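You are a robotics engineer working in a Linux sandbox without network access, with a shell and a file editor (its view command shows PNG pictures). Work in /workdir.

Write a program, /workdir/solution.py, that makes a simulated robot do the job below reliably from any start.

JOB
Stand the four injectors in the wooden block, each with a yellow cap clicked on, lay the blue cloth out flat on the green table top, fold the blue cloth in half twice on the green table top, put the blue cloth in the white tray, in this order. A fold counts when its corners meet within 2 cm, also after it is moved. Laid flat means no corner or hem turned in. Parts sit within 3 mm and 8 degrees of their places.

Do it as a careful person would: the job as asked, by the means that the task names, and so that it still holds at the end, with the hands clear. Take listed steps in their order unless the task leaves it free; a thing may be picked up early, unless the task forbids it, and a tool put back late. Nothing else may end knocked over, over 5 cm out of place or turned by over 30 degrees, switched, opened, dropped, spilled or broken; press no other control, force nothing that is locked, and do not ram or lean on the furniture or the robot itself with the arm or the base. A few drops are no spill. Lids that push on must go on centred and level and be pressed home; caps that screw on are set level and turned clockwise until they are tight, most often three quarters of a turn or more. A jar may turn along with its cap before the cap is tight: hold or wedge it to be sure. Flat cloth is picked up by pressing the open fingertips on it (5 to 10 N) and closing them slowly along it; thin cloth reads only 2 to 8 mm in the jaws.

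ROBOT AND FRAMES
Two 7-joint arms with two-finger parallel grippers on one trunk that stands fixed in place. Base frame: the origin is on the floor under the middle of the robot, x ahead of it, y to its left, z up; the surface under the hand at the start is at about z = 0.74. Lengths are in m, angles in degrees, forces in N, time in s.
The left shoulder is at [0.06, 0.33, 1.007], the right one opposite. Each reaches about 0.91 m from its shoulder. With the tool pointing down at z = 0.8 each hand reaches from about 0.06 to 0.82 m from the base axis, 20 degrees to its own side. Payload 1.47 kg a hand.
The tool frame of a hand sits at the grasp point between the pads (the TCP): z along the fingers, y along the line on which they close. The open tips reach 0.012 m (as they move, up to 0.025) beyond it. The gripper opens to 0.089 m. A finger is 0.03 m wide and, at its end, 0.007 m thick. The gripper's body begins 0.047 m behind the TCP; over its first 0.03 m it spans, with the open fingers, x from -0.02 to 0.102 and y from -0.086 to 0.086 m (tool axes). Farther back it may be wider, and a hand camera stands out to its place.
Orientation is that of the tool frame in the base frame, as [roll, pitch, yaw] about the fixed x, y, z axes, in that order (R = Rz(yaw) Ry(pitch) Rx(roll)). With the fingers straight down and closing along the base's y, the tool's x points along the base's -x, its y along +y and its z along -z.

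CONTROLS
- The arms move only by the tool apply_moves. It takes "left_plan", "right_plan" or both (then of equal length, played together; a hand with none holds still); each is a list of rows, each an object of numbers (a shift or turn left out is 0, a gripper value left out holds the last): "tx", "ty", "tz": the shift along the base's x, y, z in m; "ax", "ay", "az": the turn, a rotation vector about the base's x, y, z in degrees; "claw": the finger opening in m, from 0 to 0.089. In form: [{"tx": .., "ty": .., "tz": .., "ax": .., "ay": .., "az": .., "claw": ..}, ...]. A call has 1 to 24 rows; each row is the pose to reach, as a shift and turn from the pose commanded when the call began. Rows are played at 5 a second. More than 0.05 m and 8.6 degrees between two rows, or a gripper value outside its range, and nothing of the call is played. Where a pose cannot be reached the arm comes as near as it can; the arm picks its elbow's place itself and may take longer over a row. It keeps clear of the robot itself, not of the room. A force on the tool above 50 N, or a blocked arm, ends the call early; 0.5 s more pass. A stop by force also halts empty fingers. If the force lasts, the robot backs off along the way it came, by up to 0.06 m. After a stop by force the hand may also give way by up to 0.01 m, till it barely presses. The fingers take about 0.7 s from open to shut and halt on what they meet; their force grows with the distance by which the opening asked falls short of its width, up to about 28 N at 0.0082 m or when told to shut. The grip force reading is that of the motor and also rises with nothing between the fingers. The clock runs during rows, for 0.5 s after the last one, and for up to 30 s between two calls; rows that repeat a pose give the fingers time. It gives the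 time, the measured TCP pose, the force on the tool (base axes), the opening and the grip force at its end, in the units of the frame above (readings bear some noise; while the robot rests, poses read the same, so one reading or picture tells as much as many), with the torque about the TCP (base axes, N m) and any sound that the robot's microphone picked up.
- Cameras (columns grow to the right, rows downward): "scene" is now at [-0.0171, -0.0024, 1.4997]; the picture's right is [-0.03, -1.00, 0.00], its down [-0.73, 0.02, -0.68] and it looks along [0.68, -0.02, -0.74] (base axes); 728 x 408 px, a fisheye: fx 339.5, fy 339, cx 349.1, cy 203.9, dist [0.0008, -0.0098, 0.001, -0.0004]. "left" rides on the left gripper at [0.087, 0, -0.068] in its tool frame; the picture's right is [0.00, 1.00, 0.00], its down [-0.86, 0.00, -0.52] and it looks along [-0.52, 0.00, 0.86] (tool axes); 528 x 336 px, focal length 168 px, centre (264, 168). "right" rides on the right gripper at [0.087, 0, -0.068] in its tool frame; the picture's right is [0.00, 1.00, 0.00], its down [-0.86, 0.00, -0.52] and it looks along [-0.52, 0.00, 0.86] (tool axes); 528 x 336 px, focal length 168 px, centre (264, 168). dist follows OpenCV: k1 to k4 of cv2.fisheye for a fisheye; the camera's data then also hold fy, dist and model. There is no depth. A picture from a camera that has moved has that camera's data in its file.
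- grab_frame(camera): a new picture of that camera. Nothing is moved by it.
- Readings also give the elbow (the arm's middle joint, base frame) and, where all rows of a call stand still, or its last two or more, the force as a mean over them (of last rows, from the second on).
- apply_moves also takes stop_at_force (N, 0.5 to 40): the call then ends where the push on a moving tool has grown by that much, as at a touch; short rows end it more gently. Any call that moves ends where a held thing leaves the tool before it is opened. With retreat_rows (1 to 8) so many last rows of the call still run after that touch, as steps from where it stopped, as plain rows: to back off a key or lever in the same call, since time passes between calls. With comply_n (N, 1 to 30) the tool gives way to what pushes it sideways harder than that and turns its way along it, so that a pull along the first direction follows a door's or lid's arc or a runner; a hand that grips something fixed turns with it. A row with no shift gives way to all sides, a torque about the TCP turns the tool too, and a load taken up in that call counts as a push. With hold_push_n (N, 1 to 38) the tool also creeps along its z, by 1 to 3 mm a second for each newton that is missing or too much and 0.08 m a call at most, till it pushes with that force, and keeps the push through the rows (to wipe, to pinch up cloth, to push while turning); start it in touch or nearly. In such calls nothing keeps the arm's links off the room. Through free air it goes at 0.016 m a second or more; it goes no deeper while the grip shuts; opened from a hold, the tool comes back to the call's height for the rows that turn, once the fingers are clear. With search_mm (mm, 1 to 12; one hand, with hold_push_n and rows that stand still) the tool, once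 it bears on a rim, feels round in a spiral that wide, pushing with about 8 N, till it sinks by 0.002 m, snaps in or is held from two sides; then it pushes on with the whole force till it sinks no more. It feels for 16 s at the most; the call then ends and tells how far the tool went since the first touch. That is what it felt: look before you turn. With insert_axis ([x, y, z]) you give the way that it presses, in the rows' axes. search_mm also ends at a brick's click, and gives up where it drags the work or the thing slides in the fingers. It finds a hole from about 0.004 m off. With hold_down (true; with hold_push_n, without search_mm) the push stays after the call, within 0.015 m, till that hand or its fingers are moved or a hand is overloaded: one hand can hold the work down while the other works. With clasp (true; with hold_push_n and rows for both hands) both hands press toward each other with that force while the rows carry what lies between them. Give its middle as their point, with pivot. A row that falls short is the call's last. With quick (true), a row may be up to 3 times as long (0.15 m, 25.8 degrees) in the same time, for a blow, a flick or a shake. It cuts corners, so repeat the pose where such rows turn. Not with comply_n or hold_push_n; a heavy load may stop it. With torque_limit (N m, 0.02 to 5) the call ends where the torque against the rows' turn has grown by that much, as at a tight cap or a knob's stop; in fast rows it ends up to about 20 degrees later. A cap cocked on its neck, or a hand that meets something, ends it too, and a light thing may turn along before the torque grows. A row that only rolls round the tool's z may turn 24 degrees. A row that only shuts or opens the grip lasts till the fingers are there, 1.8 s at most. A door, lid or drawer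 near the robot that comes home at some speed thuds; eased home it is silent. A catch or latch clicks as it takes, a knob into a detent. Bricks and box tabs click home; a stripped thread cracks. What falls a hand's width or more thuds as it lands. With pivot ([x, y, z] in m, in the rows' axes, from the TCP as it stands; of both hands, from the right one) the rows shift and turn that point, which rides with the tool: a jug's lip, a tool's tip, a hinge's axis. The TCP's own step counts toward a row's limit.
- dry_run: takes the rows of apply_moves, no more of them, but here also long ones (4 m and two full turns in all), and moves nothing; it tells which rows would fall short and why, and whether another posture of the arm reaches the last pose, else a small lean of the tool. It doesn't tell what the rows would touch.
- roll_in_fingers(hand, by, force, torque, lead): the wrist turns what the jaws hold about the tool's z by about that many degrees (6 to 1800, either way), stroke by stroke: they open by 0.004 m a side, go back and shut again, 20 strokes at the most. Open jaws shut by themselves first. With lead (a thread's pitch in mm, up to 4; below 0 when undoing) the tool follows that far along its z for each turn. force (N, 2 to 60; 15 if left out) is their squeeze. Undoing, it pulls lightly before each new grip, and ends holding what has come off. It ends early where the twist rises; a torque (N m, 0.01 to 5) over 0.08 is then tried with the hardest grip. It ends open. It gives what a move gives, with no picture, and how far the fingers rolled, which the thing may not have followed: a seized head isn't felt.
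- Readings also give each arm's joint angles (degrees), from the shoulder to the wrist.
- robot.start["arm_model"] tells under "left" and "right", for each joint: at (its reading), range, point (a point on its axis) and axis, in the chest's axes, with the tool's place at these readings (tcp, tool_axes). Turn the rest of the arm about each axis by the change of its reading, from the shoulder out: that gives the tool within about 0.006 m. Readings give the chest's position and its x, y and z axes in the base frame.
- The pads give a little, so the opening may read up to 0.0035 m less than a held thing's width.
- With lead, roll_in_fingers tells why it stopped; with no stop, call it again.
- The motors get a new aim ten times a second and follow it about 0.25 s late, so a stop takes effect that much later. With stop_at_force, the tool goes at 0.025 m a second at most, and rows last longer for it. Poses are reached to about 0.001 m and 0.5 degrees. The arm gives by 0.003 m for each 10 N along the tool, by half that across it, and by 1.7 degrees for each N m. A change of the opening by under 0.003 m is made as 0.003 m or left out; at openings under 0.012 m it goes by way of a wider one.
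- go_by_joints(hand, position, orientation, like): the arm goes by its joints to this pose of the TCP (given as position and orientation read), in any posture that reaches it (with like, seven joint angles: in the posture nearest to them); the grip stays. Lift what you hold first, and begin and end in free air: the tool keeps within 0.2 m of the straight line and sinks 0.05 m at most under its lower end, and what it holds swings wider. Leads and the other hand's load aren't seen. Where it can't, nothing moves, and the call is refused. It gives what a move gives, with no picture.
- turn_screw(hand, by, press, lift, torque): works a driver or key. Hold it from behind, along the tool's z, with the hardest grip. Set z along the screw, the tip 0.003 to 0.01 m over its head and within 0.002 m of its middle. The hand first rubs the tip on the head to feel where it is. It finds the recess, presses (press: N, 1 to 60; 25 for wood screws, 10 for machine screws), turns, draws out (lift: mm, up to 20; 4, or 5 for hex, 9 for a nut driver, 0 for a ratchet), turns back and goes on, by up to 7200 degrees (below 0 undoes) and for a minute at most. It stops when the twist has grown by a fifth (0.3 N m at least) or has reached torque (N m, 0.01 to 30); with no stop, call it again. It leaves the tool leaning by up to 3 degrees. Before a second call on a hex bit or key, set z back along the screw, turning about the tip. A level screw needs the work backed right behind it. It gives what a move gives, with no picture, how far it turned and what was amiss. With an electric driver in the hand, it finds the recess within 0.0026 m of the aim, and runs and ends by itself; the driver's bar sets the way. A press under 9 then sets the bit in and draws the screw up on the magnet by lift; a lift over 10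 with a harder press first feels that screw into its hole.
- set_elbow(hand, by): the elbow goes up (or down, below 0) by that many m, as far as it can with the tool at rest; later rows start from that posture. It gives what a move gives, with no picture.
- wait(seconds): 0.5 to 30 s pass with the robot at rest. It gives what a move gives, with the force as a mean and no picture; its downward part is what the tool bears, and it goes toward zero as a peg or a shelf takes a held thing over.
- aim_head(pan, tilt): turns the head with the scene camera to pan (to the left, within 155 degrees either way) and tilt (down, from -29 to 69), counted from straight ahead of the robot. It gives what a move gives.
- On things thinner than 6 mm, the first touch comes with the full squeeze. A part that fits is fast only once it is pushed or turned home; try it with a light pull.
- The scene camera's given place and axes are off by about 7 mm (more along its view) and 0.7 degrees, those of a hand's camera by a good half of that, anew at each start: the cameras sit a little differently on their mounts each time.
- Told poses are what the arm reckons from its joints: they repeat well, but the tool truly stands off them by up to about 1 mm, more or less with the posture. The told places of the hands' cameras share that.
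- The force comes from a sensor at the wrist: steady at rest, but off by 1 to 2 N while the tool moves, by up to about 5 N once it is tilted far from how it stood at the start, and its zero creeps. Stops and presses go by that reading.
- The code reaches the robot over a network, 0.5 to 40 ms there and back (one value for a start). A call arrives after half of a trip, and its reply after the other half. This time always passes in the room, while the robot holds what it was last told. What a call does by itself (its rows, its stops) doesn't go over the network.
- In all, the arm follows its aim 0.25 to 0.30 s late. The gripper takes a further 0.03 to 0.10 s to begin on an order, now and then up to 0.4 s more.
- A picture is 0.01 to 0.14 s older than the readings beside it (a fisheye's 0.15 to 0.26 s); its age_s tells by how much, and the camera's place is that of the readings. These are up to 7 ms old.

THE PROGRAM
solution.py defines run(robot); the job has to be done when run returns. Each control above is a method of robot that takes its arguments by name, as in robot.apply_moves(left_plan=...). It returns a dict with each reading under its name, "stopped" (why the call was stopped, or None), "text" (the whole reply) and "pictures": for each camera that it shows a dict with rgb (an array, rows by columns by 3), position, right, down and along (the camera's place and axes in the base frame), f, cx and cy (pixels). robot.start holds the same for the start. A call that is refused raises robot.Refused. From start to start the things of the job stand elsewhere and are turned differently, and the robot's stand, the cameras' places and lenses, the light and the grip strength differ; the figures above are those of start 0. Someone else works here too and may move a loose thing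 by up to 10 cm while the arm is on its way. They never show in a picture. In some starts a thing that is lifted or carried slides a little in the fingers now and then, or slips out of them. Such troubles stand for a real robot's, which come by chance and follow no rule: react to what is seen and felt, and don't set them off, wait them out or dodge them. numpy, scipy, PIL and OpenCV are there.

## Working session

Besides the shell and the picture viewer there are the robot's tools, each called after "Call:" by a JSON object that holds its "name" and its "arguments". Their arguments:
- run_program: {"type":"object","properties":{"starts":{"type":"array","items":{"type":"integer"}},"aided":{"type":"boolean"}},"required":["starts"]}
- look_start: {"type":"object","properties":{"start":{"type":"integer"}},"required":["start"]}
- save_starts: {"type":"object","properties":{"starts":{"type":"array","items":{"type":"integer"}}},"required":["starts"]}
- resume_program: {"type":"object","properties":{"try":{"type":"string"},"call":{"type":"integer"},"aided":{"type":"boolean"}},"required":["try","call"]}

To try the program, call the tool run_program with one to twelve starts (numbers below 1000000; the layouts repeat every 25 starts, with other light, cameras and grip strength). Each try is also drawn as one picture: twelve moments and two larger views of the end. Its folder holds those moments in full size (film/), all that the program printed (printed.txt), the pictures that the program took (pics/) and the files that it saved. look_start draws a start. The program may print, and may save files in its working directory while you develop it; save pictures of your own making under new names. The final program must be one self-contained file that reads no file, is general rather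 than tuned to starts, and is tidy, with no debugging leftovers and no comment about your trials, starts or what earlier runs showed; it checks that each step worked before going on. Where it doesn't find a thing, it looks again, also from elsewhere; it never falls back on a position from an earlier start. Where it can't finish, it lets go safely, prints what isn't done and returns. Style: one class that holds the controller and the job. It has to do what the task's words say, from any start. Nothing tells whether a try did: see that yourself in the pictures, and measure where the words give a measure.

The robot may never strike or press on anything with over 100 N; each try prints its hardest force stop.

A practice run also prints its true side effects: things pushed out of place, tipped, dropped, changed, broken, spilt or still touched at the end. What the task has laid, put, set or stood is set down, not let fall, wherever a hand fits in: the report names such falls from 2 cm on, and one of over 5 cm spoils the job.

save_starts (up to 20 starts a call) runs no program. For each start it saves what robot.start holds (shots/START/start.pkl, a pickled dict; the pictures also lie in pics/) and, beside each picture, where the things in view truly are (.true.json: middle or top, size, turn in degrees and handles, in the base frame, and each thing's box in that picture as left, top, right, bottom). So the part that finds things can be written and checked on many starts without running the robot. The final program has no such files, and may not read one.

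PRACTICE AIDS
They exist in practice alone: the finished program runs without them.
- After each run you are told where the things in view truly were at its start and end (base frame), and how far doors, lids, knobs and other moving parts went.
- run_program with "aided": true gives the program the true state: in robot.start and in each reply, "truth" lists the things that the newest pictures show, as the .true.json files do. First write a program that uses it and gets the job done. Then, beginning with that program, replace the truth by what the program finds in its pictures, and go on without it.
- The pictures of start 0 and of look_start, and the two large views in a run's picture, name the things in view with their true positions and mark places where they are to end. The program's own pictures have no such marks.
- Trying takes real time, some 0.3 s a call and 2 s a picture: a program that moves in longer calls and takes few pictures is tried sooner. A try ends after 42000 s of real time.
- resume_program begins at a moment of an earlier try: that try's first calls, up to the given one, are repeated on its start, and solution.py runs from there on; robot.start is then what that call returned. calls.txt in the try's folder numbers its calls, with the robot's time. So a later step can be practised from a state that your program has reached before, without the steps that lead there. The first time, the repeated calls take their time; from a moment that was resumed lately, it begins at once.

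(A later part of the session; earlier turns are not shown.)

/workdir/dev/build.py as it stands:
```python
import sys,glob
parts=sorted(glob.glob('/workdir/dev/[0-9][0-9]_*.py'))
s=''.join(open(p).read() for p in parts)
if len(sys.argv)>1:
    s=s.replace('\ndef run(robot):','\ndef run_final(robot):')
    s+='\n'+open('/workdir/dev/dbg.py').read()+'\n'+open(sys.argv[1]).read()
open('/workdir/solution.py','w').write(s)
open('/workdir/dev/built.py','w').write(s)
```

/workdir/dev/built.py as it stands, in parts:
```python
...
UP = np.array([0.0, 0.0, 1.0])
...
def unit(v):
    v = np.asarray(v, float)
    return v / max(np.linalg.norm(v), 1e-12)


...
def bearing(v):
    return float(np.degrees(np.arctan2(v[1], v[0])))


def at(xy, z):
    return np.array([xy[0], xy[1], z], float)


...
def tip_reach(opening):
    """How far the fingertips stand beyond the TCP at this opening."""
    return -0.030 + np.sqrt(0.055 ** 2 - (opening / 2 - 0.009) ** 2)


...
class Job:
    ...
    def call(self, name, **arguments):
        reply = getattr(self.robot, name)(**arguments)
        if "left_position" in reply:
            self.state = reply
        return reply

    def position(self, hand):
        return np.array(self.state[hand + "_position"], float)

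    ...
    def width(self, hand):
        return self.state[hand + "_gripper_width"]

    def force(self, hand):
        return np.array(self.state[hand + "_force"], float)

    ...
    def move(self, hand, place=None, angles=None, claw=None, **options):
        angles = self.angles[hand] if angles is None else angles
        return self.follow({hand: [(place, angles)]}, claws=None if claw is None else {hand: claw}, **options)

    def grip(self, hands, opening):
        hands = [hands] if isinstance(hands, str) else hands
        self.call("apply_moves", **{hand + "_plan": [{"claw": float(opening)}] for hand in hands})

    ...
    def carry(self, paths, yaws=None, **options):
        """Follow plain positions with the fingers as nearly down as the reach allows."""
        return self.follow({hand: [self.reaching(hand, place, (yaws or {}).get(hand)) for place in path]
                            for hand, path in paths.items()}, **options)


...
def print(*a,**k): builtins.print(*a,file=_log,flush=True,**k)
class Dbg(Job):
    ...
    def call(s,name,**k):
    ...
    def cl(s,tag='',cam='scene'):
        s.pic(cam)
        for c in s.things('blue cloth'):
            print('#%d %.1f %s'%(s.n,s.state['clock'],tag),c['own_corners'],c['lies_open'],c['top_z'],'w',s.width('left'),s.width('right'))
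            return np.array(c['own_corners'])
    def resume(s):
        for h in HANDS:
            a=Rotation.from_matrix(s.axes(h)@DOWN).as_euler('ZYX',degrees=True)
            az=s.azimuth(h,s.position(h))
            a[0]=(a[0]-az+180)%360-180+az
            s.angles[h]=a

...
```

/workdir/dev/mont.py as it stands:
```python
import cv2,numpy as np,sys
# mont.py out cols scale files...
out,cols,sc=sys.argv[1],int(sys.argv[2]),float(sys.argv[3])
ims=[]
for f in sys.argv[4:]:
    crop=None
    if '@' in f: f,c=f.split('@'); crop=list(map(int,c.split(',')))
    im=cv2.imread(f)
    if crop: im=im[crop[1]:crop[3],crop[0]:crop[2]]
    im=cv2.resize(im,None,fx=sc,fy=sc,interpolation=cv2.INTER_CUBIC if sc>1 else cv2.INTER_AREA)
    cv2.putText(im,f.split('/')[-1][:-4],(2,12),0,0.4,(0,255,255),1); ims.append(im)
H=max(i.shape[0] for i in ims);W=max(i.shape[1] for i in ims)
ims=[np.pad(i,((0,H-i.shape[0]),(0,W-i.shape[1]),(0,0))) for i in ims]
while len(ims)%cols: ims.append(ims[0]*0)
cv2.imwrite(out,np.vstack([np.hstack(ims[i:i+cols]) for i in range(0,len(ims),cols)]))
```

Call:
{"name": "run_program", "arguments": {"starts": [1,2,5,7], "aided": true}}

```text
start 1: the program ran to its end; ended at 108 s after 46 calls; force stops 0; side effects: none; picture: runs/007_start1/film.png
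truly, at the start (base frame, m): tested injector middle [0.57, 0.344, 0.802], turned -90.0 degrees; tested injector middle [0.57, 0.298, 0.802], turned -90.0 degrees; tested injector middle [0.57, 0.252, 0.802], turned -90.0 degrees; tested injector middle [0.57, 0.206, 0.802], turned -90.0 degrees; yellow dust cap middle [0.528, 0.278, 0.759], turned -95.0 degrees; yellow dust cap middle [0.524, 0.373, 0.759], turned 161.0 degrees; yellow dust cap middle [0.529, 0.33, 0.759], turned 143.0 degrees; yellow dust cap middle [0.407, 0.355, 0.759], turned 63.0 degrees; blue cloth middle [0.413, -0.366, 0.757], its own corners [[0.519, -0.292, 0.741], [0.479, -0.402, 0.741], [0.343, -0.378, 0.741], [0.331, -0.284, 0.741]], 29% lying open; green table top top [0.67, 0.09, 0.74], turned -90.0 degrees; cloth tray top [0.74, 0.275, 0.744], turned -90.0 degrees; carrying block middle [0.472, 0.275, 0.777], turned -90.0 degrees; injector board middle [0.48, 0.275, 0.77], turned -90.0 degrees; red peg middle [0.685, -0.255, 0.746], turned -4.0 degrees; orange t-shirt middle [0.463, 0.555, 0.783], its own corners (two of the hem, then the upper outer ends) [[0.344, 0.555, 0.749], [0.502, 0.571, 0.745], [0.364, 0.44, 0.756], [0.385, 0.636, 0.749]], the middle of its top edge [0.591, 0.484, 0.746], 14% lying open; yellow peg middle [0.685, -0.305, 0.746], turned 5.0 degrees
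truly, at the end (base frame, m): tested injector middle [0.57, 0.344, 0.802], turned -90.0 degrees; tested injector middle [0.57, 0.298, 0.802], turned -90.0 degrees; tested injector middle [0.57, 0.252, 0.802], turned -90.0 degrees; tested injector middle [0.57, 0.206, 0.802], turned -90.0 degrees; yellow dust cap middle [0.528, 0.278, 0.759], turned -95.0 degrees; yellow dust cap middle [0.524, 0.373, 0.759], turned 161.0 degrees; yellow dust cap middle [0.529, 0.33, 0.759], turned 143.0 degrees; yellow dust cap middle [0.407, 0.355, 0.759], turned 63.0 degrees; blue cloth middle [0.51, 0.058, 0.748], its own corners [[0.434, 0.031, 0.741], [0.63, 0.008, 0.748], [0.323, 0.028, 0.741], [0.528, -0.035, 0.741]], 32% lying open; green table top top [0.67, 0.09, 0.74], turned -90.0 degrees; cloth tray top [0.74, 0.275, 0.744], turned -90.0 degrees; carrying block middle [0.472, 0.275, 0.777], turned -90.0 degrees; injector board middle [0.48, 0.275, 0.77], turned -90.0 degrees; orange t-shirt middle [0.463, 0.555, 0.783], its own corners (two of the hem, then the upper outer ends) [[0.344, 0.555, 0.749], [0.502, 0.571, 0.745], [0.364, 0.44, 0.756], [0.385, 0.636, 0.749]], the middle of its top edge [0.591, 0.484, 0.746], 14% lying open; laundry tray middle [0.47, 0.547, 0.762], turned -90.0 degrees; red peg middle [0.685, -0.255, 0.746], turned -4.0 degrees

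start 2: the program ran to its end; ended at 106 s after 46 calls; force stops 0; side effects: none; picture: runs/007_start2/film.png
truly, at the start (base frame, m): tested injector middle [0.52, 0.394, 0.802], turned -90.0 degrees; tested injector middle [0.48, 0.324, 0.765], turned 97.0 degrees; tested injector middle [0.52, 0.302, 0.802], turned -90.0 degrees; tested injector middle [0.521, 0.179, 0.753], turned -173.0 degrees; yellow dust cap middle [0.368, 0.358, 0.759], turned 149.0 degrees; yellow dust cap middle [0.357, 0.415, 0.759], turned 63.0 degrees; yellow dust cap middle [0.311, 0.294, 0.759], turned 176.0 degrees; yellow dust cap middle [0.323, 0.23, 0.759], turned -57.0 degrees; blue cloth middle [0.406, -0.314, 0.758], its own corners [[0.52, -0.283, 0.758], [0.464, -0.36, 0.741], [0.353, -0.352, 0.741], [0.396, -0.221, 0.742]], 25% lying open; green table top top [0.62, 0.14, 0.74], turned -90.0 degrees; cloth tray top [0.728, 0.294, 0.744], turned -103.0 degrees; orange t-shirt middle [0.412, 0.605, 0.782], its own corners (two of the hem, then the upper outer ends) [[0.294, 0.605, 0.749], [0.452, 0.621, 0.745], [0.314, 0.49, 0.756], [0.336, 0.686, 0.749]], the middle of its top edge [0.541, 0.534, 0.746], 14% lying open; laundry tray middle [0.42, 0.597, 0.762], turned -90.0 degrees; carrying block middle [0.422, 0.325, 0.777], turned -90.0 degrees; injector board middle [0.43, 0.325, 0.77], turned -90.0 degrees
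truly, at the end (base frame, m): tested injector middle [0.52, 0.394, 0.802], turned -90.0 degrees; tested injector middle [0.48, 0.324, 0.765], turned 97.0 degrees; tested injector middle [0.52, 0.302, 0.802], turned -90.0 degrees; tested injector middle [0.521, 0.179, 0.753], turned -173.0 degrees; yellow dust cap middle [0.368, 0.358, 0.759], turned 149.0 degrees; yellow dust cap middle [0.357, 0.415, 0.759], turned 63.0 degrees; yellow dust cap middle [0.311, 0.294, 0.759], turned 176.0 degrees; yellow dust cap middle [0.323, 0.23, 0.759], turned -57.0 degrees; blue cloth middle [0.488, 0.091, 0.755], its own corners [[0.454, 0.048, 0.741], [0.611, 0.143, 0.752], [0.359, -0.006, 0.741], [0.512, -0.021, 0.771]], 31% lying open; green table top top [0.62, 0.14, 0.74], turned -90.0 degrees; cloth tray top [0.728, 0.294, 0.744], turned -103.0 degrees; carrying block middle [0.422, 0.325, 0.777], turned -90.0 degrees; injector board middle [0.43, 0.325, 0.77], turned -90.0 degrees; orange t-shirt middle [0.412, 0.605, 0.782], its own corners (two of the hem, then the upper outer ends) [[0.294, 0.605, 0.749], [0.452, 0.621, 0.745], [0.314, 0.49, 0.756], [0.336, 0.686, 0.749]], the middle of its top edge [0.541, 0.534, 0.746], 14% lying open; laundry tray middle [0.42, 0.597, 0.762], turned -90.0 degrees; red peg middle [0.635, -0.205, 0.746], turned -4.0 degrees

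start 5: the program ran to its end; ended at 91 s after 45 calls; force stops 0; side effects: none; picture: runs/007_start5/film.png
truly, at the start (base frame, m): tested injector middle [0.57, 0.344, 0.802], turned -90.0 degrees; tested injector middle [0.57, 0.298, 0.802], turned -90.0 degrees; tested injector middle [0.57, 0.252, 0.802], turned -90.0 degrees; tested injector middle [0.57, 0.206, 0.802], turned -90.0 degrees; yellow dust cap middle [0.357, 0.352, 0.759], turned 44.0 degrees; yellow dust cap middle [0.392, 0.323, 0.759], turned -179.0 degrees; yellow dust cap middle [0.358, 0.251, 0.759], turned -65.0 degrees; yellow dust cap middle [0.534, 0.341, 0.759], turned -178.0 degrees; blue cloth middle [0.465, -0.365, 0.757], its own corners [[0.594, -0.367, 0.741], [0.509, -0.435, 0.741], [0.407, -0.371, 0.741], [0.472, -0.238, 0.741]], 30% lying open; green table top top [0.67, 0.09, 0.74], turned -90.0 degrees; cloth tray top [0.754, 0.264, 0.744], turned -95.0 degrees; carrying block middle [0.472, 0.275, 0.777], turned -90.0 degrees; injector board middle [0.48, 0.275, 0.77], turned -90.0 degrees
truly, at the end (base frame, m): tested injector middle [0.57, 0.344, 0.802], turned -90.0 degrees; tested injector middle [0.57, 0.298, 0.802], turned -90.0 degrees; tested injector middle [0.57, 0.252, 0.802], turned -90.0 degrees; tested injector middle [0.57, 0.206, 0.802], turned -90.0 degrees; yellow dust cap middle [0.357, 0.352, 0.759], turned 44.0 degrees; yellow dust cap middle [0.392, 0.323, 0.759], turned -179.0 degrees; yellow dust cap middle [0.358, 0.251, 0.759], turned -65.0 degrees; yellow dust cap middle [0.534, 0.341, 0.759], turned -178.0 degrees; blue cloth middle [0.465, -0.162, 0.753], its own corners [[0.678, -0.201, 0.748], [0.386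, -0.25, 0.76], [0.459, -0.043, 0.744], [0.379, -0.225, 0.741]], 37% lying open; green table top top [0.67, 0.09, 0.74], turned -90.0 degrees; cloth tray top [0.754, 0.264, 0.744], turned -95.0 degrees; carrying block middle [0.472, 0.275, 0.777], turned -90.0 degrees; injector board middle [0.48, 0.275, 0.77], turned -90.0 degrees; orange t-shirt middle [0.463, 0.555, 0.783], its own corners (two of the hem, then the upper outer ends) [[0.344, 0.555, 0.749], [0.502, 0.571, 0.745], [0.364, 0.44, 0.756], [0.385, 0.636, 0.749]], the middle of its top edge [0.591, 0.484, 0.746], 14% lying open; laundry tray middle [0.47, 0.547, 0.762], turned -90.0 degrees; red peg middle [0.685, -0.255, 0.746], turned -4.0 degrees

start 7: the program ran to its end; ended at 92 s after 46 calls; force stops 0; side effects: none; picture: runs/007_start7/film.png
truly, at the start (base frame, m): tested injector middle [0.526, 0.408, 0.764], turned 25.0 degrees; tested injector middle [0.57, 0.348, 0.802], turned -90.0 degrees; tested injector middle [0.57, 0.302, 0.802], turned -90.0 degrees; tested injector middle [0.57, 0.256, 0.802], turned -90.0 degrees; yellow dust cap middle [0.361, 0.404, 0.759], turned 56.0 degrees; yellow dust cap middle [0.417, 0.417, 0.759], turned -14.0 degrees; yellow dust cap middle [0.423, 0.34, 0.759], turned 6.0 degrees; yellow dust cap middle [0.529, 0.365, 0.759], turned -113.0 degrees; blue cloth middle [0.448, -0.348, 0.76], its own corners [[0.546, -0.312, 0.741], [0.493, -0.415, 0.741], [0.369, -0.354, 0.741], [0.491, -0.298, 0.786]], 24% lying open; green table top top [0.67, 0.14, 0.74], turned -90.0 degrees; cloth tray top [0.778, 0.266, 0.744], turned -104.0 degrees; carrying block middle [0.472, 0.325, 0.777], turned -90.0 degrees; injector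 board middle [0.48, 0.325, 0.77], turned -90.0 degrees; orange t-shirt middle [0.463, 0.606, 0.783], its own corners (two of the hem, then the upper outer ends) [[0.344, 0.606, 0.749], [0.502, 0.622, 0.745], [0.364, 0.49, 0.756], [0.385, 0.687, 0.749]], the middle of its top edge [0.591, 0.534, 0.746], 14% lying open; laundry tray middle [0.47, 0.598, 0.762], turned -90.0 degrees
truly, at the end (base frame, m): tested injector middle [0.526, 0.408, 0.764], turned 25.0 degrees; tested injector middle [0.57, 0.348, 0.802], turned -90.0 degrees; tested injector middle [0.57, 0.302, 0.802], turned -90.0 degrees; tested injector middle [0.57, 0.256, 0.802], turned -90.0 degrees; yellow dust cap middle [0.361, 0.404, 0.759], turned 56.0 degrees; yellow dust cap middle [0.417, 0.417, 0.759], turned -14.0 degrees; yellow dust cap middle [0.423, 0.34, 0.759], turned 6.0 degrees; yellow dust cap middle [0.529, 0.365, 0.759], turned -113.0 degrees; blue cloth middle [0.49, 0.103, 0.753], its own corners [[0.44, 0.063, 0.741], [0.566, 0.036, 0.741], [0.377, 0.128, 0.771], [0.513, 0.042, 0.744]], 27% lying open; green table top top [0.67, 0.14, 0.74], turned -90.0 degrees; cloth tray top [0.778, 0.266, 0.744], turned -104.0 degrees; carrying block middle [0.472, 0.325, 0.777], turned -90.0 degrees; injector board middle [0.48, 0.325, 0.77], turned -90.0 degrees; orange t-shirt middle [0.463, 0.606, 0.783], its own corners (two of the hem, then the upper outer ends) [[0.344, 0.606, 0.749], [0.502, 0.622, 0.745], [0.364, 0.49, 0.756], [0.385, 0.687, 0.749]], the middle of its top edge [0.591, 0.534, 0.746], 14% lying open; laundry tray middle [0.47, 0.598, 0.762], turned -90.0 degrees; red peg middle [0.685, -0.205, 0.746], turned -4.0 degrees
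```

```bash
cd /workdir; cat runs/007*/log.txt | grep -v 'drag' | cut -c1-230;  python3 dev/mont.py /tmp/a.png 5 1 $(for d in $(ls -d runs/007*); do ls $d/pics/*_scene.png | tail -n 3 | sed 's/$/@210,0,540,300/'; ls $d/pics/*_right.png | tail -n 2| sed 's/$/@100,0,430,300/';  done)
```

```text
#6 pinch right 0.04 0.7659 [-1.1 -0.5  4.5] [ 0.5087 -0.3009  0.7668] [-0.1 -0.8  6.9] 0.0024 24.2 -> True 0.0024
#14 pinch left 0.04 0.7656 [-1.   0.5  4.6] [ 0.4484 -0.0244  0.7664] [-0.5 -0.4  6.1] 0.0027 4.1 -> True 0.0027
#19 47.4 tri [[0.374, -0.359, 0.741], [0.461, -0.061, 0.744], [0.364, 0.052, 0.744], [0.498, -0.075, 0.741]] 0.34 0.771 w 0.04 0.0397
#24 pinch right 0.03 0.7664 [-1.  -0.8  4.1] [ 0.495  -0.0742  0.7659] [-0.1  0.   6.6] 0.0 8.3 -> True 0.0
#25 60.2 apex [[0.41, -0.36, 0.749], [0.464, -0.06, 0.744], [0.365, 0.052, 0.744], [0.506, -0.064, 0.741]] 0.35 0.768 w 0.04 0.0
#27 62.1 apex2 [[0.41, -0.36, 0.749], [0.464, -0.06, 0.744], [0.365, 0.052, 0.744], [0.506, -0.064, 0.741]] 0.35 0.768 w 0.04 0.0
#31 pinch left 0.03 0.7669 [0.2 0.9 5.2] [0.3717 0.0395 0.7675] [0.3 0.9 7. ] 0.0076 5.1 -> True 0.0024
#33 77.5 sq [[0.44, 0.011, 0.741], [0.569, 0.104, 0.848], [0.582, 0.074, 1.089], [0.657, 0.084, 0.861]] 0.11 1.089 w 0.0024 0.0
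[-0.2  0.3 -0.3] [-0.2  0.1  0.3]
#37 85.2 flat [[0.432, 0.032, 0.741], [0.627, 0.016, 0.762], [0.317, 0.025, 0.741], [0.53, -0.031, 0.741]] 0.32 0.777 w 0.0405 0.04
#40 pinch2 [(array([0.6108, 0.0141, 0.7686]), array([ 2.6, -0.8,  7.1]), 0.0), (array([ 0.5162, -0.018 ,  0.7658]), array([-2.3,  1.1,  6.9]), 0.0)]
#42 99.5 sq2 [[0.434, 0.031, 0.741], [0.63, 0.008, 0.748], [0.323, 0.028, 0.741], [0.528, -0.035, 0.741]] 0.32 0.777 w 0.0 0.0
#46 108.5 flat2 [[0.434, 0.031, 0.741], [0.63, 0.008, 0.748], [0.323, 0.028, 0.741], [0.528, -0.035, 0.741]] 0.32 0.777 w 0.04 0.04
#6 pinch right 0.04 0.7658 [-1.2 -0.2  5.2] [ 0.507  -0.2872  0.7666] [ 0.  -1.1  7. ] 0.0024 21.1 -> True 0.0024
#14 pinch left 0.04 0.7659 [-1.4  1.1  8.3] [0.373  0.0517 0.7673] [-1.   0.   7.1] 0.0032 27.3 -> True 0.0032
#19 45.9 tri [[0.32, -0.307, 0.743], [0.54, -0.092, 0.741], [0.339, 0.128, 0.744], [0.501, -0.084, 0.743]] 0.54 0.769 w 0.04 0.0396
#24 pinch right 0.03 0.7659 [-1.6 -0.2  5.2] [ 0.5378 -0.0906  0.7653] [-0.7  0.1  6.6] 0.0 13.9 -> True 0.0
#25 58.3 apex [[0.34, -0.312, 0.743], [0.55, -0.092, 0.741], [0.34, 0.131, 0.747], [0.507, -0.081, 0.745]] 0.56 0.769 w 0.04 0.0
#27 60.1 apex2 [[0.34, -0.312, 0.743], [0.55, -0.092, 0.741], [0.34, 0.131, 0.747], [0.507, -0.081, 0.745]] 0.56 0.769 w 0.04 0.0
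#31 pinch left 0.03 0.7664 [-1.3  1.   7.1] [0.3457 0.1187 0.7665] [-1.3  0.8  8.6] 0.0032 3.4 -> True 0.0024
#33 75.8 sq [[0.429, 0.019, 0.743], [0.628, 0.182, 0.841], [0.532, 0.125, 1.09], [0.611, 0.142, 0.847]] 0.13 1.09 w 0.0024 0.0
[-0.1 -0.1 -0.5] [-0.1  0.3 -0.6]
#37 84.5 flat [[0.45, 0.048, 0.741], [0.565, 0.094, 0.777], [0.308, 0.135, 0.76], [0.513, -0.036, 0.741]] 0.35 0.777 w 0.0405 0.04
#40 pinch2 [(array([0.5491, 0.087 , 0.7696]), array([ 0.5, -1.3,  7.1]), 0.002), (array([ 0.5059, -0.02  ,  0.7664]), array([-0.4, -1.3,  7.4]), 0.008)]
  #41 STOP apply_moves stopped in row 3 (right hand): the held thing left the tool; the commanded pose is now the measured one
#42 96.8 sq2 [[0.451, 0.047, 0.741], [0.531, 0.112, 0.837], [0.305, 0.135, 0.762], [0.515, -0.038, 0.741]] 0.33 0.838 w 0.002 0.0
#46 106.1 flat2 [[0.454, 0.048, 0.741], [0.611, 0.143, 0.752], [0.359, -0.006, 0.741], [0.512, -0.021, 0.771]] 0.31 0.8 w 0.04 0.04
#6 pinch right 0.04 0.7652 [-0.4 -0.1  3.7] [ 0.5808 -0.3649  0.7656] [-0.7  1.4  6.8] 0.0032 28.2 -> True 0.0032
#13 pinch left 0.04 0.7649 [-0.5  1.4  3.3] [ 0.4834 -0.0151  0.7655] [-1.2  0.5  6.6] 0.0025 27.9 -> True 0.0025
#18 44.5 tri [[0.372, -0.353, 0.741], [0.567, -0.155, 0.741], [0.382, 0.063, 0.741], [0.519, -0.119, 0.743]] 0.42 0.773 w 0.0395 0.0401
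#23 pinch right 0.03 0.7658 [-0.1 -0.2  3. ] [ 0.5649 -0.1543  0.7655] [-0.7  0.5  7.6] 0.0015 27.5 -> True 0.0015
#24 52.4 apex [[0.369, -0.359, 0.741], [0.569, -0.155, 0.786], [0.401, 0.062, 0.741], [0.528, -0.126, 0.765]] 0.41 0.789 w 0.0395 0.0015
#26 54.2 apex2 [[0.367, -0.361, 0.741], [0.55, -0.188, 0.811], [0.477, 0.054, 0.741], [0.538, -0.148, 0.795]] 0.38 0.827 w 0.0395 0.0008
#30 pinch left 0.03 0.7676 [-0.9  1.2  7.4] [0.4811 0.0411 0.7675] [-0.8  1.1  6.9] 0.0025 20.4 -> True 0.0025
#32 62.9 sq [[0.583, -0.201, 0.779], [0.584, -0.192, 1.065], [0.591, 0.082, 1.073], [0.639, -0.045, 0.851]] 0.19 1.084 w 0.0025 0.0008
[ 0.3 -0.3 -0.1] [ 0.4  0.1 -0.4]
#36 71.4 flat [[0.656, -0.186, 0.741], [0.362, -0.199, 0.762], [0.37, 0.077, 0.753], [0.597, 0.125, 0.741]] 0.9 0.765 w 0.0405 0.0401
#39 pinch2 [(array([0.5898, 0.1083, 0.7669]), array([ 0.4, -0.7,  6.5]), 0.0), (array([ 0.6439, -0.1727,  0.7659]), array([-0.8,  1.5,  6.5]), 0.0025)]
  #40 SHORT left (array([0.38 , 0.072, 1.08 ]), array([45.,  0.,  0.])) [0.3783 0.073  1.0734] [45.  0.  0.] [19.7, -13.6, 16.8, 112.9, 4.0, 80.8, 80.3]
  #40 SHORT right (array([ 0.38 , -0.202,  1.08 ]), array([-45.,   0.,   0.])) [ 0.3784 -0.2037  1.0744] [-45.   0.   0.] [19.9, -26.1, 1.4, 124.2, 0.6, 82.3, 66.3]
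#41 80.9 sq2 [[0.39, -0.215, 1.058], [0.379, -0.24, 0.799], [0.42, -0.035, 0.744], [0.36, -0.222, 0.78]] 0.19 1.059 w 0.0 0.0025
#45 90.7 flat2 [[0.678, -0.201, 0.748], [0.386, -0.25, 0.76], [0.459, -0.043, 0.744], [0.379, -0.225, 0.741]] 0.37 0.789 w 0.0401 0.0405
#6 pinch right 0.04 0.7665 [-0.8 -0.3  4.4] [ 0.5335 -0.3161  0.767 ] [-0.2  0.5  6.6] 0.0028 28.3 -> True 0.0028
#14 pinch left 0.04 0.7654 [-0.6  0.5  3.5] [0.4151 0.0588 0.7663] [1.1 0.  6.9] 0.0025 23.4 -> True 0.0025
#19 45.4 tri [[0.372, -0.324, 0.749], [0.571, -0.095, 0.741], [0.371, 0.116, 0.75], [0.576, -0.111, 0.741]] 0.49 0.761 w 0.0397 0.0397
#24 pinch right 0.03 0.7669 [-1.3  0.1  5.8] [ 0.5733 -0.1095  0.7668] [0.1 0.3 6.9] 0.0 22.4 -> True 0.0
#25 53.1 apex [[0.372, -0.324, 0.749], [0.578, -0.103, 0.741], [0.387, 0.116, 0.742], [0.585, -0.12, 0.741]] 0.5 0.76 w 0.0397 0.0
#27 55.1 apex2 [[0.372, -0.324, 0.749], [0.578, -0.103, 0.741], [0.387, 0.116, 0.742], [0.585, -0.12, 0.741]] 0.5 0.76 w 0.0397 0.0
#31 pinch left 0.03 0.7662 [-0.7  0.   4.2] [0.3938 0.1034 0.7659] [ 0.5 -0.4  6.3] 0.0025 25.3 -> True 0.0025
#33 66.6 sq [[0.49, 0.034, 0.741], [0.598, 0.05, 0.831], [0.591, 0.133, 1.086], [0.591, 0.023, 0.826]] 0.13 1.095 w 0.0025 0.0
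[-0.1 -0.1  0.1] [ 0.2  0.1 -0.1]
#37 74.3 flat [[0.44, 0.063, 0.741], [0.566, 0.036, 0.741], [0.377, 0.128, 0.771], [0.513, 0.042, 0.744]] 0.27 0.781 w 0.0397 0.04
  #38 TEXT left hand out of reach, approached as far as the arm can: row 8 (row 8: the arm would meet the other arm; short by 0.039 m and 0.0 degrees)
  #38 TEXT right hand out of reach, approached as far as the arm can: row 8 (row 8: the arm would meet the other arm; short by 0.019 m and 6.0 degrees)
  #38 SHORT left (array([0.498 , 0.0517, 0.7707]), array([45.,  0.,  0.])) [0.4841 0.1233 0.882 ] [45.  0.  0.] [-3.3, 7.4, 29.8, 124.0, -4.4, 49.6, 74.4]
  #38 SHORT right (array([0.549 , 0.0418, 0.7707]), array([-45.,   0.,   0.])) [0.5298 0.0265 0.8489] [-35.      -6.2222   0.    ] [29.0, 29.4, 11.7, 98.1, -14.3, 52.4, 83.7]
#40 pinch2 [(array([0.4836, 0.123 , 0.8576]), array([-0.1, -0.1,  0.7]), 0.0), (array([0.5301, 0.0275, 0.8221]), array([ 0.2, -0.2,  0.2]), 0.0)]
#42 83.3 sq2 [[0.44, 0.063, 0.741], [0.566, 0.036, 0.741], [0.377, 0.128, 0.771], [0.513, 0.042, 0.744]] 0.27 0.781 w 0.0 0.0
#46 92.1 flat2 [[0.44, 0.063, 0.741], [0.566, 0.036, 0.741], [0.377, 0.128, 0.771], [0.513, 0.042, 0.744]] 0.27 0.781 w 0.04 0.04
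```

View /tmp/a.png

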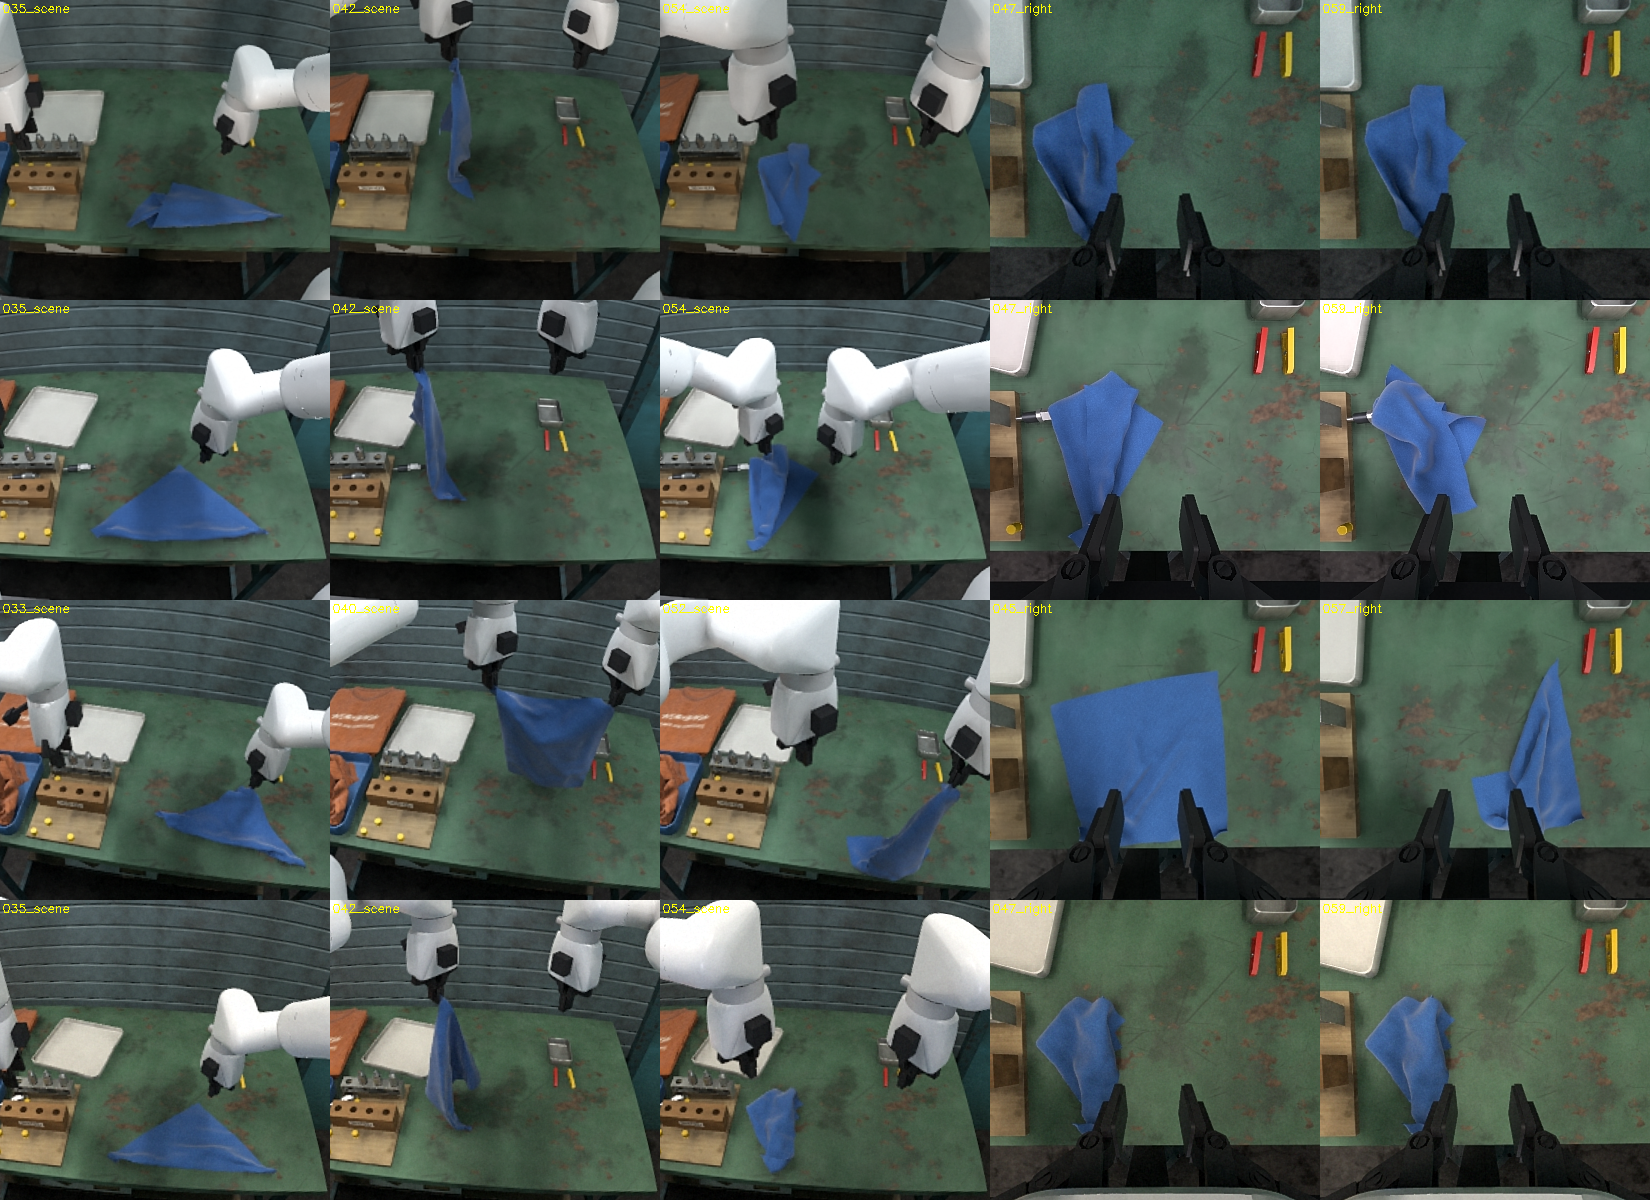

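```bash
cd /workdir; cat > dev/e3.py <<'E'
def run(robot):
    j=Dbg(robot); j.resume(); t0=time.time()
    k=j.cl('start'); h='right'; i=0
    m=k.mean(0)
    for phi,inset,op in [(0,0.015,0.04),(0,0.025,0.04),(90,0.025,0.04),(90,0.035,0.03),(45,0.025,0.04),(0,0.02,0.03),(0,0.035,0.04),(90,0.02,0.03)]:
        d=unit(at(m-k[i],0)); p=k[i]+d*inset
        yaw=(bearing(d)+90+phi+90+45)%180-90-45
        j.carry({h:[at(p,0.80),at(p,0.74+tip_reach(op)+0.002)]},{h:yaw},claws={h:op})
        t=j.state['clock']
        j.call('apply_moves',**{h+'_plan':[{}]*2},hold_push_n=7); t1=j.state['clock']
        j.call('apply_moves',**{h+'_plan':[{'claw':w} for w in list(np.arange(op-0.008,0.0125,-0.008))+[0,0]]},hold_push_n=7); t2=j.state['clock']
        w=j.width(h),j.state[h+'_grasp_force']
        j.move(h,at(p+d*0.02,0.82),step=0.03)
        k1=j.cl('',h); r=k1[i]-j.position(h)
        print('PINCH',phi,inset,op,'t %.1f %.1f'%(t1-t,t2-t1),w,j.width(h),'rel along,side,z',np.round([r@d,r@np.cross(UP,d),r[2]],3))
        j.move(h,at(p-d*0.015,0.74+0.025+0.003),step=0.02)
        j.grip(h,0.04)
        j.move(h,at(p,0.83),step=0.03)
        k2=j.cl('',h); print('   after',np.round(k2[i]-k[i],3)); k=k2
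    print(time.time()-t0)
E
python3 dev/build.py dev/e3.py
```

```text
(no output)
```

Call:
{"name": "resume_program", "arguments": {"try": "007_start5", "call": 36, "aided": true}}

```text
start 5: the program ran to its end; ended at 180 s after 73 calls; force stops 0; side effects: none; picture: runs/008_start5/film.png
truly, at the start (base frame, m): tested injector middle [0.57, 0.344, 0.802], turned -90.0 degrees; tested injector middle [0.57, 0.298, 0.802], turned -90.0 degrees; tested injector middle [0.57, 0.252, 0.802], turned -90.0 degrees; tested injector middle [0.57, 0.206, 0.802], turned -90.0 degrees; yellow dust cap middle [0.357, 0.352, 0.759], turned 44.0 degrees; yellow dust cap middle [0.392, 0.323, 0.759], turned -179.0 degrees; yellow dust cap middle [0.358, 0.251, 0.759], turned -65.0 degrees; yellow dust cap middle [0.534, 0.341, 0.759], turned -178.0 degrees; blue cloth middle [0.465, -0.365, 0.757], its own corners [[0.594, -0.367, 0.741], [0.509, -0.435, 0.741], [0.407, -0.371, 0.741], [0.472, -0.238, 0.741]], 30% lying open; green table top top [0.67, 0.09, 0.74], turned -90.0 degrees; cloth tray top [0.754, 0.264, 0.744], turned -95.0 degrees; carrying block middle [0.472, 0.275, 0.777], turned -90.0 degrees; injector board middle [0.48, 0.275, 0.77], turned -90.0 degrees
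truly, at the end (base frame, m): tested injector middle [0.57, 0.344, 0.802], turned -90.0 degrees; tested injector middle [0.57, 0.298, 0.802], turned -90.0 degrees; tested injector middle [0.57, 0.252, 0.802], turned -90.0 degrees; tested injector middle [0.57, 0.206, 0.802], turned -90.0 degrees; yellow dust cap middle [0.357, 0.352, 0.759], turned 44.0 degrees; yellow dust cap middle [0.392, 0.323, 0.759], turned -179.0 degrees; yellow dust cap middle [0.358, 0.251, 0.759], turned -65.0 degrees; yellow dust cap middle [0.534, 0.341, 0.759], turned -178.0 degrees; blue cloth middle [0.583, -0.13, 0.743], its own corners [[0.759, -0.239, 0.754], [0.475, -0.288, 0.762], [0.407, 0.006, 0.75], [0.712, 0.03, 0.741]], 89% lying open; green table top top [0.67, 0.09, 0.74], turned -90.0 degrees; cloth tray top [0.754, 0.264, 0.744], turned -95.0 degrees; red peg middle [0.682, -0.266, 0.746], turned 9.0 degrees; yellow peg middle [0.672, -0.307, 0.746], turned 3.0 degrees; peg tin middle [0.803, -0.298, 0.755], turned -25.0 degrees; carrying block middle [0.472, 0.275, 0.777], turned -90.0 degrees; injector board middle [0.48, 0.275, 0.77], turned -90.0 degrees
```

```bash
cd /workdir; d=$(ls -d runs/* | tail -1); grep -v '^#' $d/log.txt | cut -c1-230;  python3 dev/mont.py /tmp/a.png 8 1 $(ls $d/pics/*_right.png | tail -n 16| sed 's/$/@164,80,364,280/')
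```

```text
PINCH 0 0.015 0.04 t 0.9 2.6 (0.0021, 28.0) 0.0021 rel along,side,z [-0.    -0.    -0.025]
   after [ 0.017 -0.015  0.   ]
PINCH 0 0.025 0.04 t 0.9 3.0 (0.0021, 27.9) 0.0021 rel along,side,z [-0.013  0.009 -0.034]
   after [ 0.023 -0.007  0.   ]
PINCH 90 0.025 0.04 t 0.9 2.4 (0.0025, 27.6) 0.0025 rel along,side,z [-0.032 -0.005 -0.021]
   after [ 0.016 -0.016  0.004]
  #32 SHORT right (array([ 0.6696, -0.189 ,  0.82  ]), array([-39.5631,   0.    ,   0.    ])) [ 0.6676 -0.1897  0.8141] [-39.5631   0.       0.    ] [8.8, 39.5, 5.3, 86.7, -3.9, 54.4, 54.7]
PINCH 90 0.035 0.03 t 0.9 6.5 (0.0025, 7.9) 0.0025 rel along,side,z [-0.035  0.005 -0.02 ]
   after [ 0.009 -0.011  0.001]
PINCH 45 0.025 0.04 t 1.0 6.9 (0.0029, 7.5) 0.0029 rel along,side,z [-0.012  0.012 -0.001]
   after [ 0.021 -0.009  0.007]
  #50 SHORT right (array([ 0.7109, -0.2189,  0.82  ]), array([-128.8936,    0.    ,    0.    ])) [ 0.7087 -0.2188  0.8139] [-128.8936    0.        0.    ] [18.9, 47.9, -13.8, 73.3, 11.8, 60.8, 132.7]
PINCH 0 0.02 0.03 t 1.0 11.1 (0.0228, 19.3) 0.0 rel along,side,z [-0.042 -0.001 -0.073]
  #52 SHORT right (array([ 0.7381, -0.2409,  0.768 ]), array([-128.8936,    0.    ,    0.    ])) [ 0.7421 -0.2376  0.7855] [-128.8936    0.        0.    ] [15.3, 56.5, -13.1, 63.1, 12.5, 60.8, 130.4]
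  #54 SHORT right (array([ 0.7264, -0.2314,  0.83  ]), array([-128.8936,    0.    ,    0.    ])) [ 0.7217 -0.2353  0.8113] [-128.8936    0.        0.    ] [16.9, 50.2, -13.8, 69.6, 12.3, 61.7, 130.9]
   after [ 0.001  0.    -0.012]
  #59 STOP apply_moves stopped in row 2 (right hand): the held thing left the tool; the commanded pose is now the measured one
PINCH 0 0.035 0.04 t 0.9 3.1 (0.0, 22.8) 0.0 rel along,side,z [-0.051 -0.008 -0.064]
   after [0.002 0.01  0.004]
  #68 SHORT right (array([ 0.7131, -0.2099,  0.82  ]), array([-37.1179,   0.    ,   0.    ])) [ 0.7115 -0.2103  0.8139] [-37.1179   0.       0.    ] [9.4, 47.7, 1.6, 72.4, -1.6, 60.1, 48.5]
PINCH 90 0.02 0.03 t 0.9 6.5 (0.0032, 5.0) 0.0032 rel along,side,z [-0.014  0.001 -0.012]
   after [ 0.014 -0.005  0.009]
247.5806589126587
```

View /tmp/a.png

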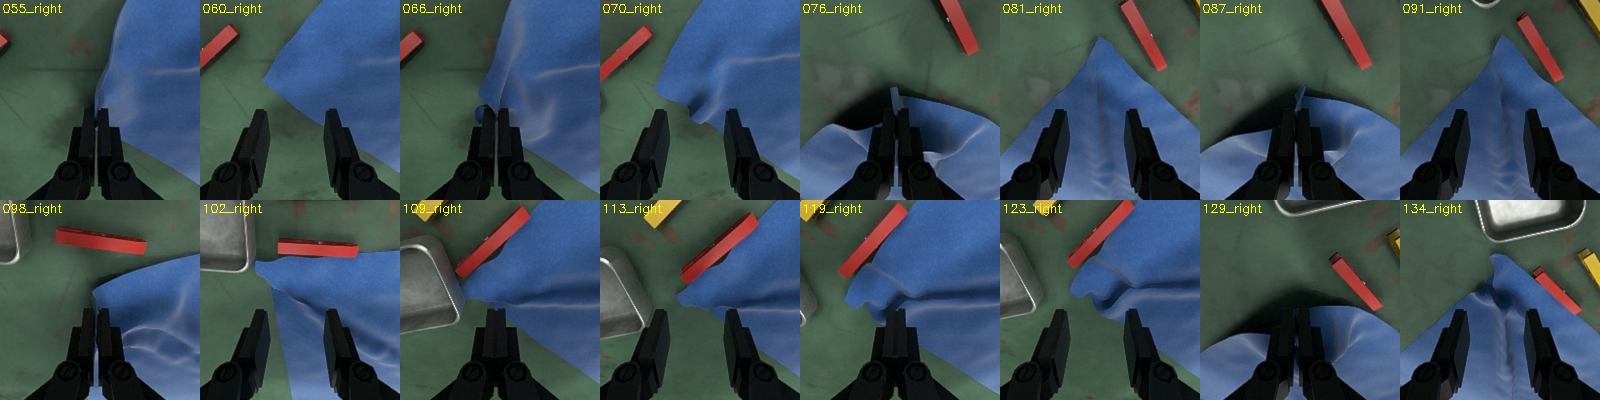

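```bash
cd /workdir; cat > dev/e3.py <<'E'
def pin(j,h,p,yaw,op,F):
    j.carry({h:[at(p,0.80),at(p,0.74+tip_reach(op)+0.003)]},{h:yaw},claws={h:op})
    t=j.state['clock']
    j.call('apply_moves',**{h+'_plan':[{}]*3},hold_push_n=F); t1=j.state['clock']; f=j.force(h)
    ws=list(np.arange(op-0.007,0.0125,-0.007))
    j.call('apply_moves',**{h+'_plan':[{'claw':w,'tx':0.0002*(i%2*2-1)} for i,w in enumerate(ws)]+[{'claw':0}]},hold_push_n=F); t2=j.state['clock']
    print('   t %.1f %.1f'%(t1-t,t2-t1),f,j.width(h),j.state[h+'_grasp_force'])
def run(robot):
    j=Dbg(robot); j.resume(); t0=time.time()
    k=j.cl('start'); h='right'
    for phi,inset,op,F in [(90,0.04,0.03,2),(90,0.04,0.03,7),(0,0.04,0.03,3),(90,0.04,0.05,7),(0,0.015,0.04,7),(0,0.02,0.04,3),('drag',0.07,0,2),('drag',0.07,0,5)]:
        a=(k[1]+k[3])/2; d=np.array([-1.,0,0]); p=a+d*inset
        if phi=='drag':
            j.carry({h:[at(p,0.80),at(p,0.768)]},{h:0},claws={h:0})
            j.call('apply_moves',**{h+'_plan':[{}]*3},hold_push_n=F)
            j.call('apply_moves',**{h+'_plan':[{'tx':-0.008*i} for i in range(1,5)]},hold_push_n=F)
            j.move(h,at(p,0.83),step=0.03)
            k2=j.cl('',h); print('DRAG',F,np.round(k2-k,3).tolist()); k=k2; continue
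        pin(j,h,p,phi-90,op,F)
        j.move(h,at(p+d*0.02,0.83),step=0.03)
        k1=j.cl('',h)
        print('PINCH',phi,inset,op,F,j.width(h),'z',k1[[1,3],2], np.round(k[1]-k[3],3))
        j.move(h,at(p-d*0.005,0.74+0.025+0.003),step=0.02)
        j.grip(h,0.04)
        j.move(h,at(p,0.83),step=0.03)
        k=j.cl('',h)
    print(time.time()-t0)
E
python3 dev/build.py dev/e3.py
```

```text
(no output)
```

Call:
{"name": "resume_program", "arguments": {"try": "006_start7", "call": 21, "aided": true}}

```text
start 7: the program ran to its end; ended at 130 s after 65 calls; force stops 0; side effects: none; picture: runs/009_start7/film.png
truly, at the start (base frame, m): tested injector middle [0.526, 0.408, 0.764], turned 25.0 degrees; tested injector middle [0.57, 0.348, 0.802], turned -90.0 degrees; tested injector middle [0.57, 0.302, 0.802], turned -90.0 degrees; tested injector middle [0.57, 0.256, 0.802], turned -90.0 degrees; yellow dust cap middle [0.361, 0.404, 0.759], turned 56.0 degrees; yellow dust cap middle [0.417, 0.417, 0.759], turned -14.0 degrees; yellow dust cap middle [0.423, 0.34, 0.759], turned 6.0 degrees; yellow dust cap middle [0.529, 0.365, 0.759], turned -113.0 degrees; blue cloth middle [0.448, -0.348, 0.76], its own corners [[0.546, -0.312, 0.741], [0.493, -0.415, 0.741], [0.369, -0.354, 0.741], [0.491, -0.298, 0.786]], 24% lying open; green table top top [0.67, 0.14, 0.74], turned -90.0 degrees; cloth tray top [0.778, 0.266, 0.744], turned -104.0 degrees; carrying block middle [0.472, 0.325, 0.777], turned -90.0 degrees; injector board middle [0.48, 0.325, 0.77], turned -90.0 degrees; orange t-shirt middle [0.463, 0.606, 0.783], its own corners (two of the hem, then the upper outer ends) [[0.344, 0.606, 0.749], [0.502, 0.622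, 0.745], [0.364, 0.49, 0.756], [0.385, 0.687, 0.749]], the middle of its top edge [0.591, 0.534, 0.746], 14% lying open; laundry tray middle [0.47, 0.598, 0.762], turned -90.0 degrees
truly, at the end (base frame, m): tested injector middle [0.526, 0.408, 0.764], turned 25.0 degrees; tested injector middle [0.57, 0.348, 0.802], turned -90.0 degrees; tested injector middle [0.57, 0.302, 0.802], turned -90.0 degrees; tested injector middle [0.57, 0.256, 0.802], turned -90.0 degrees; yellow dust cap middle [0.361, 0.404, 0.759], turned 56.0 degrees; yellow dust cap middle [0.417, 0.417, 0.759], turned -14.0 degrees; yellow dust cap middle [0.423, 0.34, 0.759], turned 6.0 degrees; yellow dust cap middle [0.529, 0.365, 0.759], turned -113.0 degrees; blue cloth middle [0.463, -0.094, 0.746], its own corners [[0.445, -0.318, 0.75], [0.566, -0.077, 0.749], [0.419, 0.12, 0.741], [0.556, -0.106, 0.741]], 45% lying open; green table top top [0.67, 0.14, 0.74], turned -90.0 degrees; cloth tray top [0.778, 0.266, 0.744], turned -104.0 degrees; red peg middle [0.685, -0.205, 0.746], turned -4.0 degrees; carrying block middle [0.472, 0.325, 0.777], turned -90.0 degrees; yellow peg middle [0.685, -0.255, 0.746], turned 5.0 degrees; injector board middle [0.48, 0.325, 0.77], turned -90.0 degrees; peg tin middle [0.795, -0.225, 0.755], turned 0.0 degrees
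```

```bash
cd /workdir; d=$(ls -d runs/* | tail -1); grep -v '^#' $d/log.txt | cut -c1-230;  python3 dev/mont.py /tmp/a.png 8 1 $(ls $d/pics/*_right.png | tail -n 14| sed 's/$/@164,80,364,280/')
```

```text
   t 1.2 2.5 [0.1 0.2 0.9] 0.0 22.2
PINCH 90 0.04 0.03 2 0.0 z [0.742 0.741] [-0.011  0.013  0.001]
   t 1.1 2.0 [-1.7 -0.5  7.2] 0.0 23.2
PINCH 90 0.04 0.03 7 0.0 z [0.746 0.741] [-0.012  0.012  0.001]
   t 1.2 2.1 [-0.2  0.4  2.2] 0.0019 27.9
PINCH 0 0.04 0.03 3 0.0019 z [0.745 0.794] [-0.003  0.027  0.005]
   t 1.2 3.3 [-2.  -0.9  7.3] 0.0025 28.1
PINCH 90 0.04 0.05 7 0.0025 z [0.746 0.816] [-0.002  0.023  0.004]
   t 1.1 2.3 [-1.4 -0.5  6.2] 0.0019 23.2
PINCH 0 0.015 0.04 7 0.0019 z [0.751 0.81 ] [-0.002  0.021  0.005]
   t 1.2 7.1 [-0.9 -0.5  3.1] 0.0037 27.5
PINCH 0 0.02 0.04 3 0.0037 z [0.801 0.803] [0.006 0.026 0.009]
DRAG 2 [[-0.002, 0.0, 0.0], [-0.023, 0.001, 0.0], [-0.011, -0.002, -0.002], [-0.02, 0.0, 0.0]]
DRAG 5 [[0.0, 0.003, 0.0], [-0.026, 0.001, 0.0], [0.0, 0.0, -0.001], [-0.025, 0.001, 0.0]]
183.79132652282715
```

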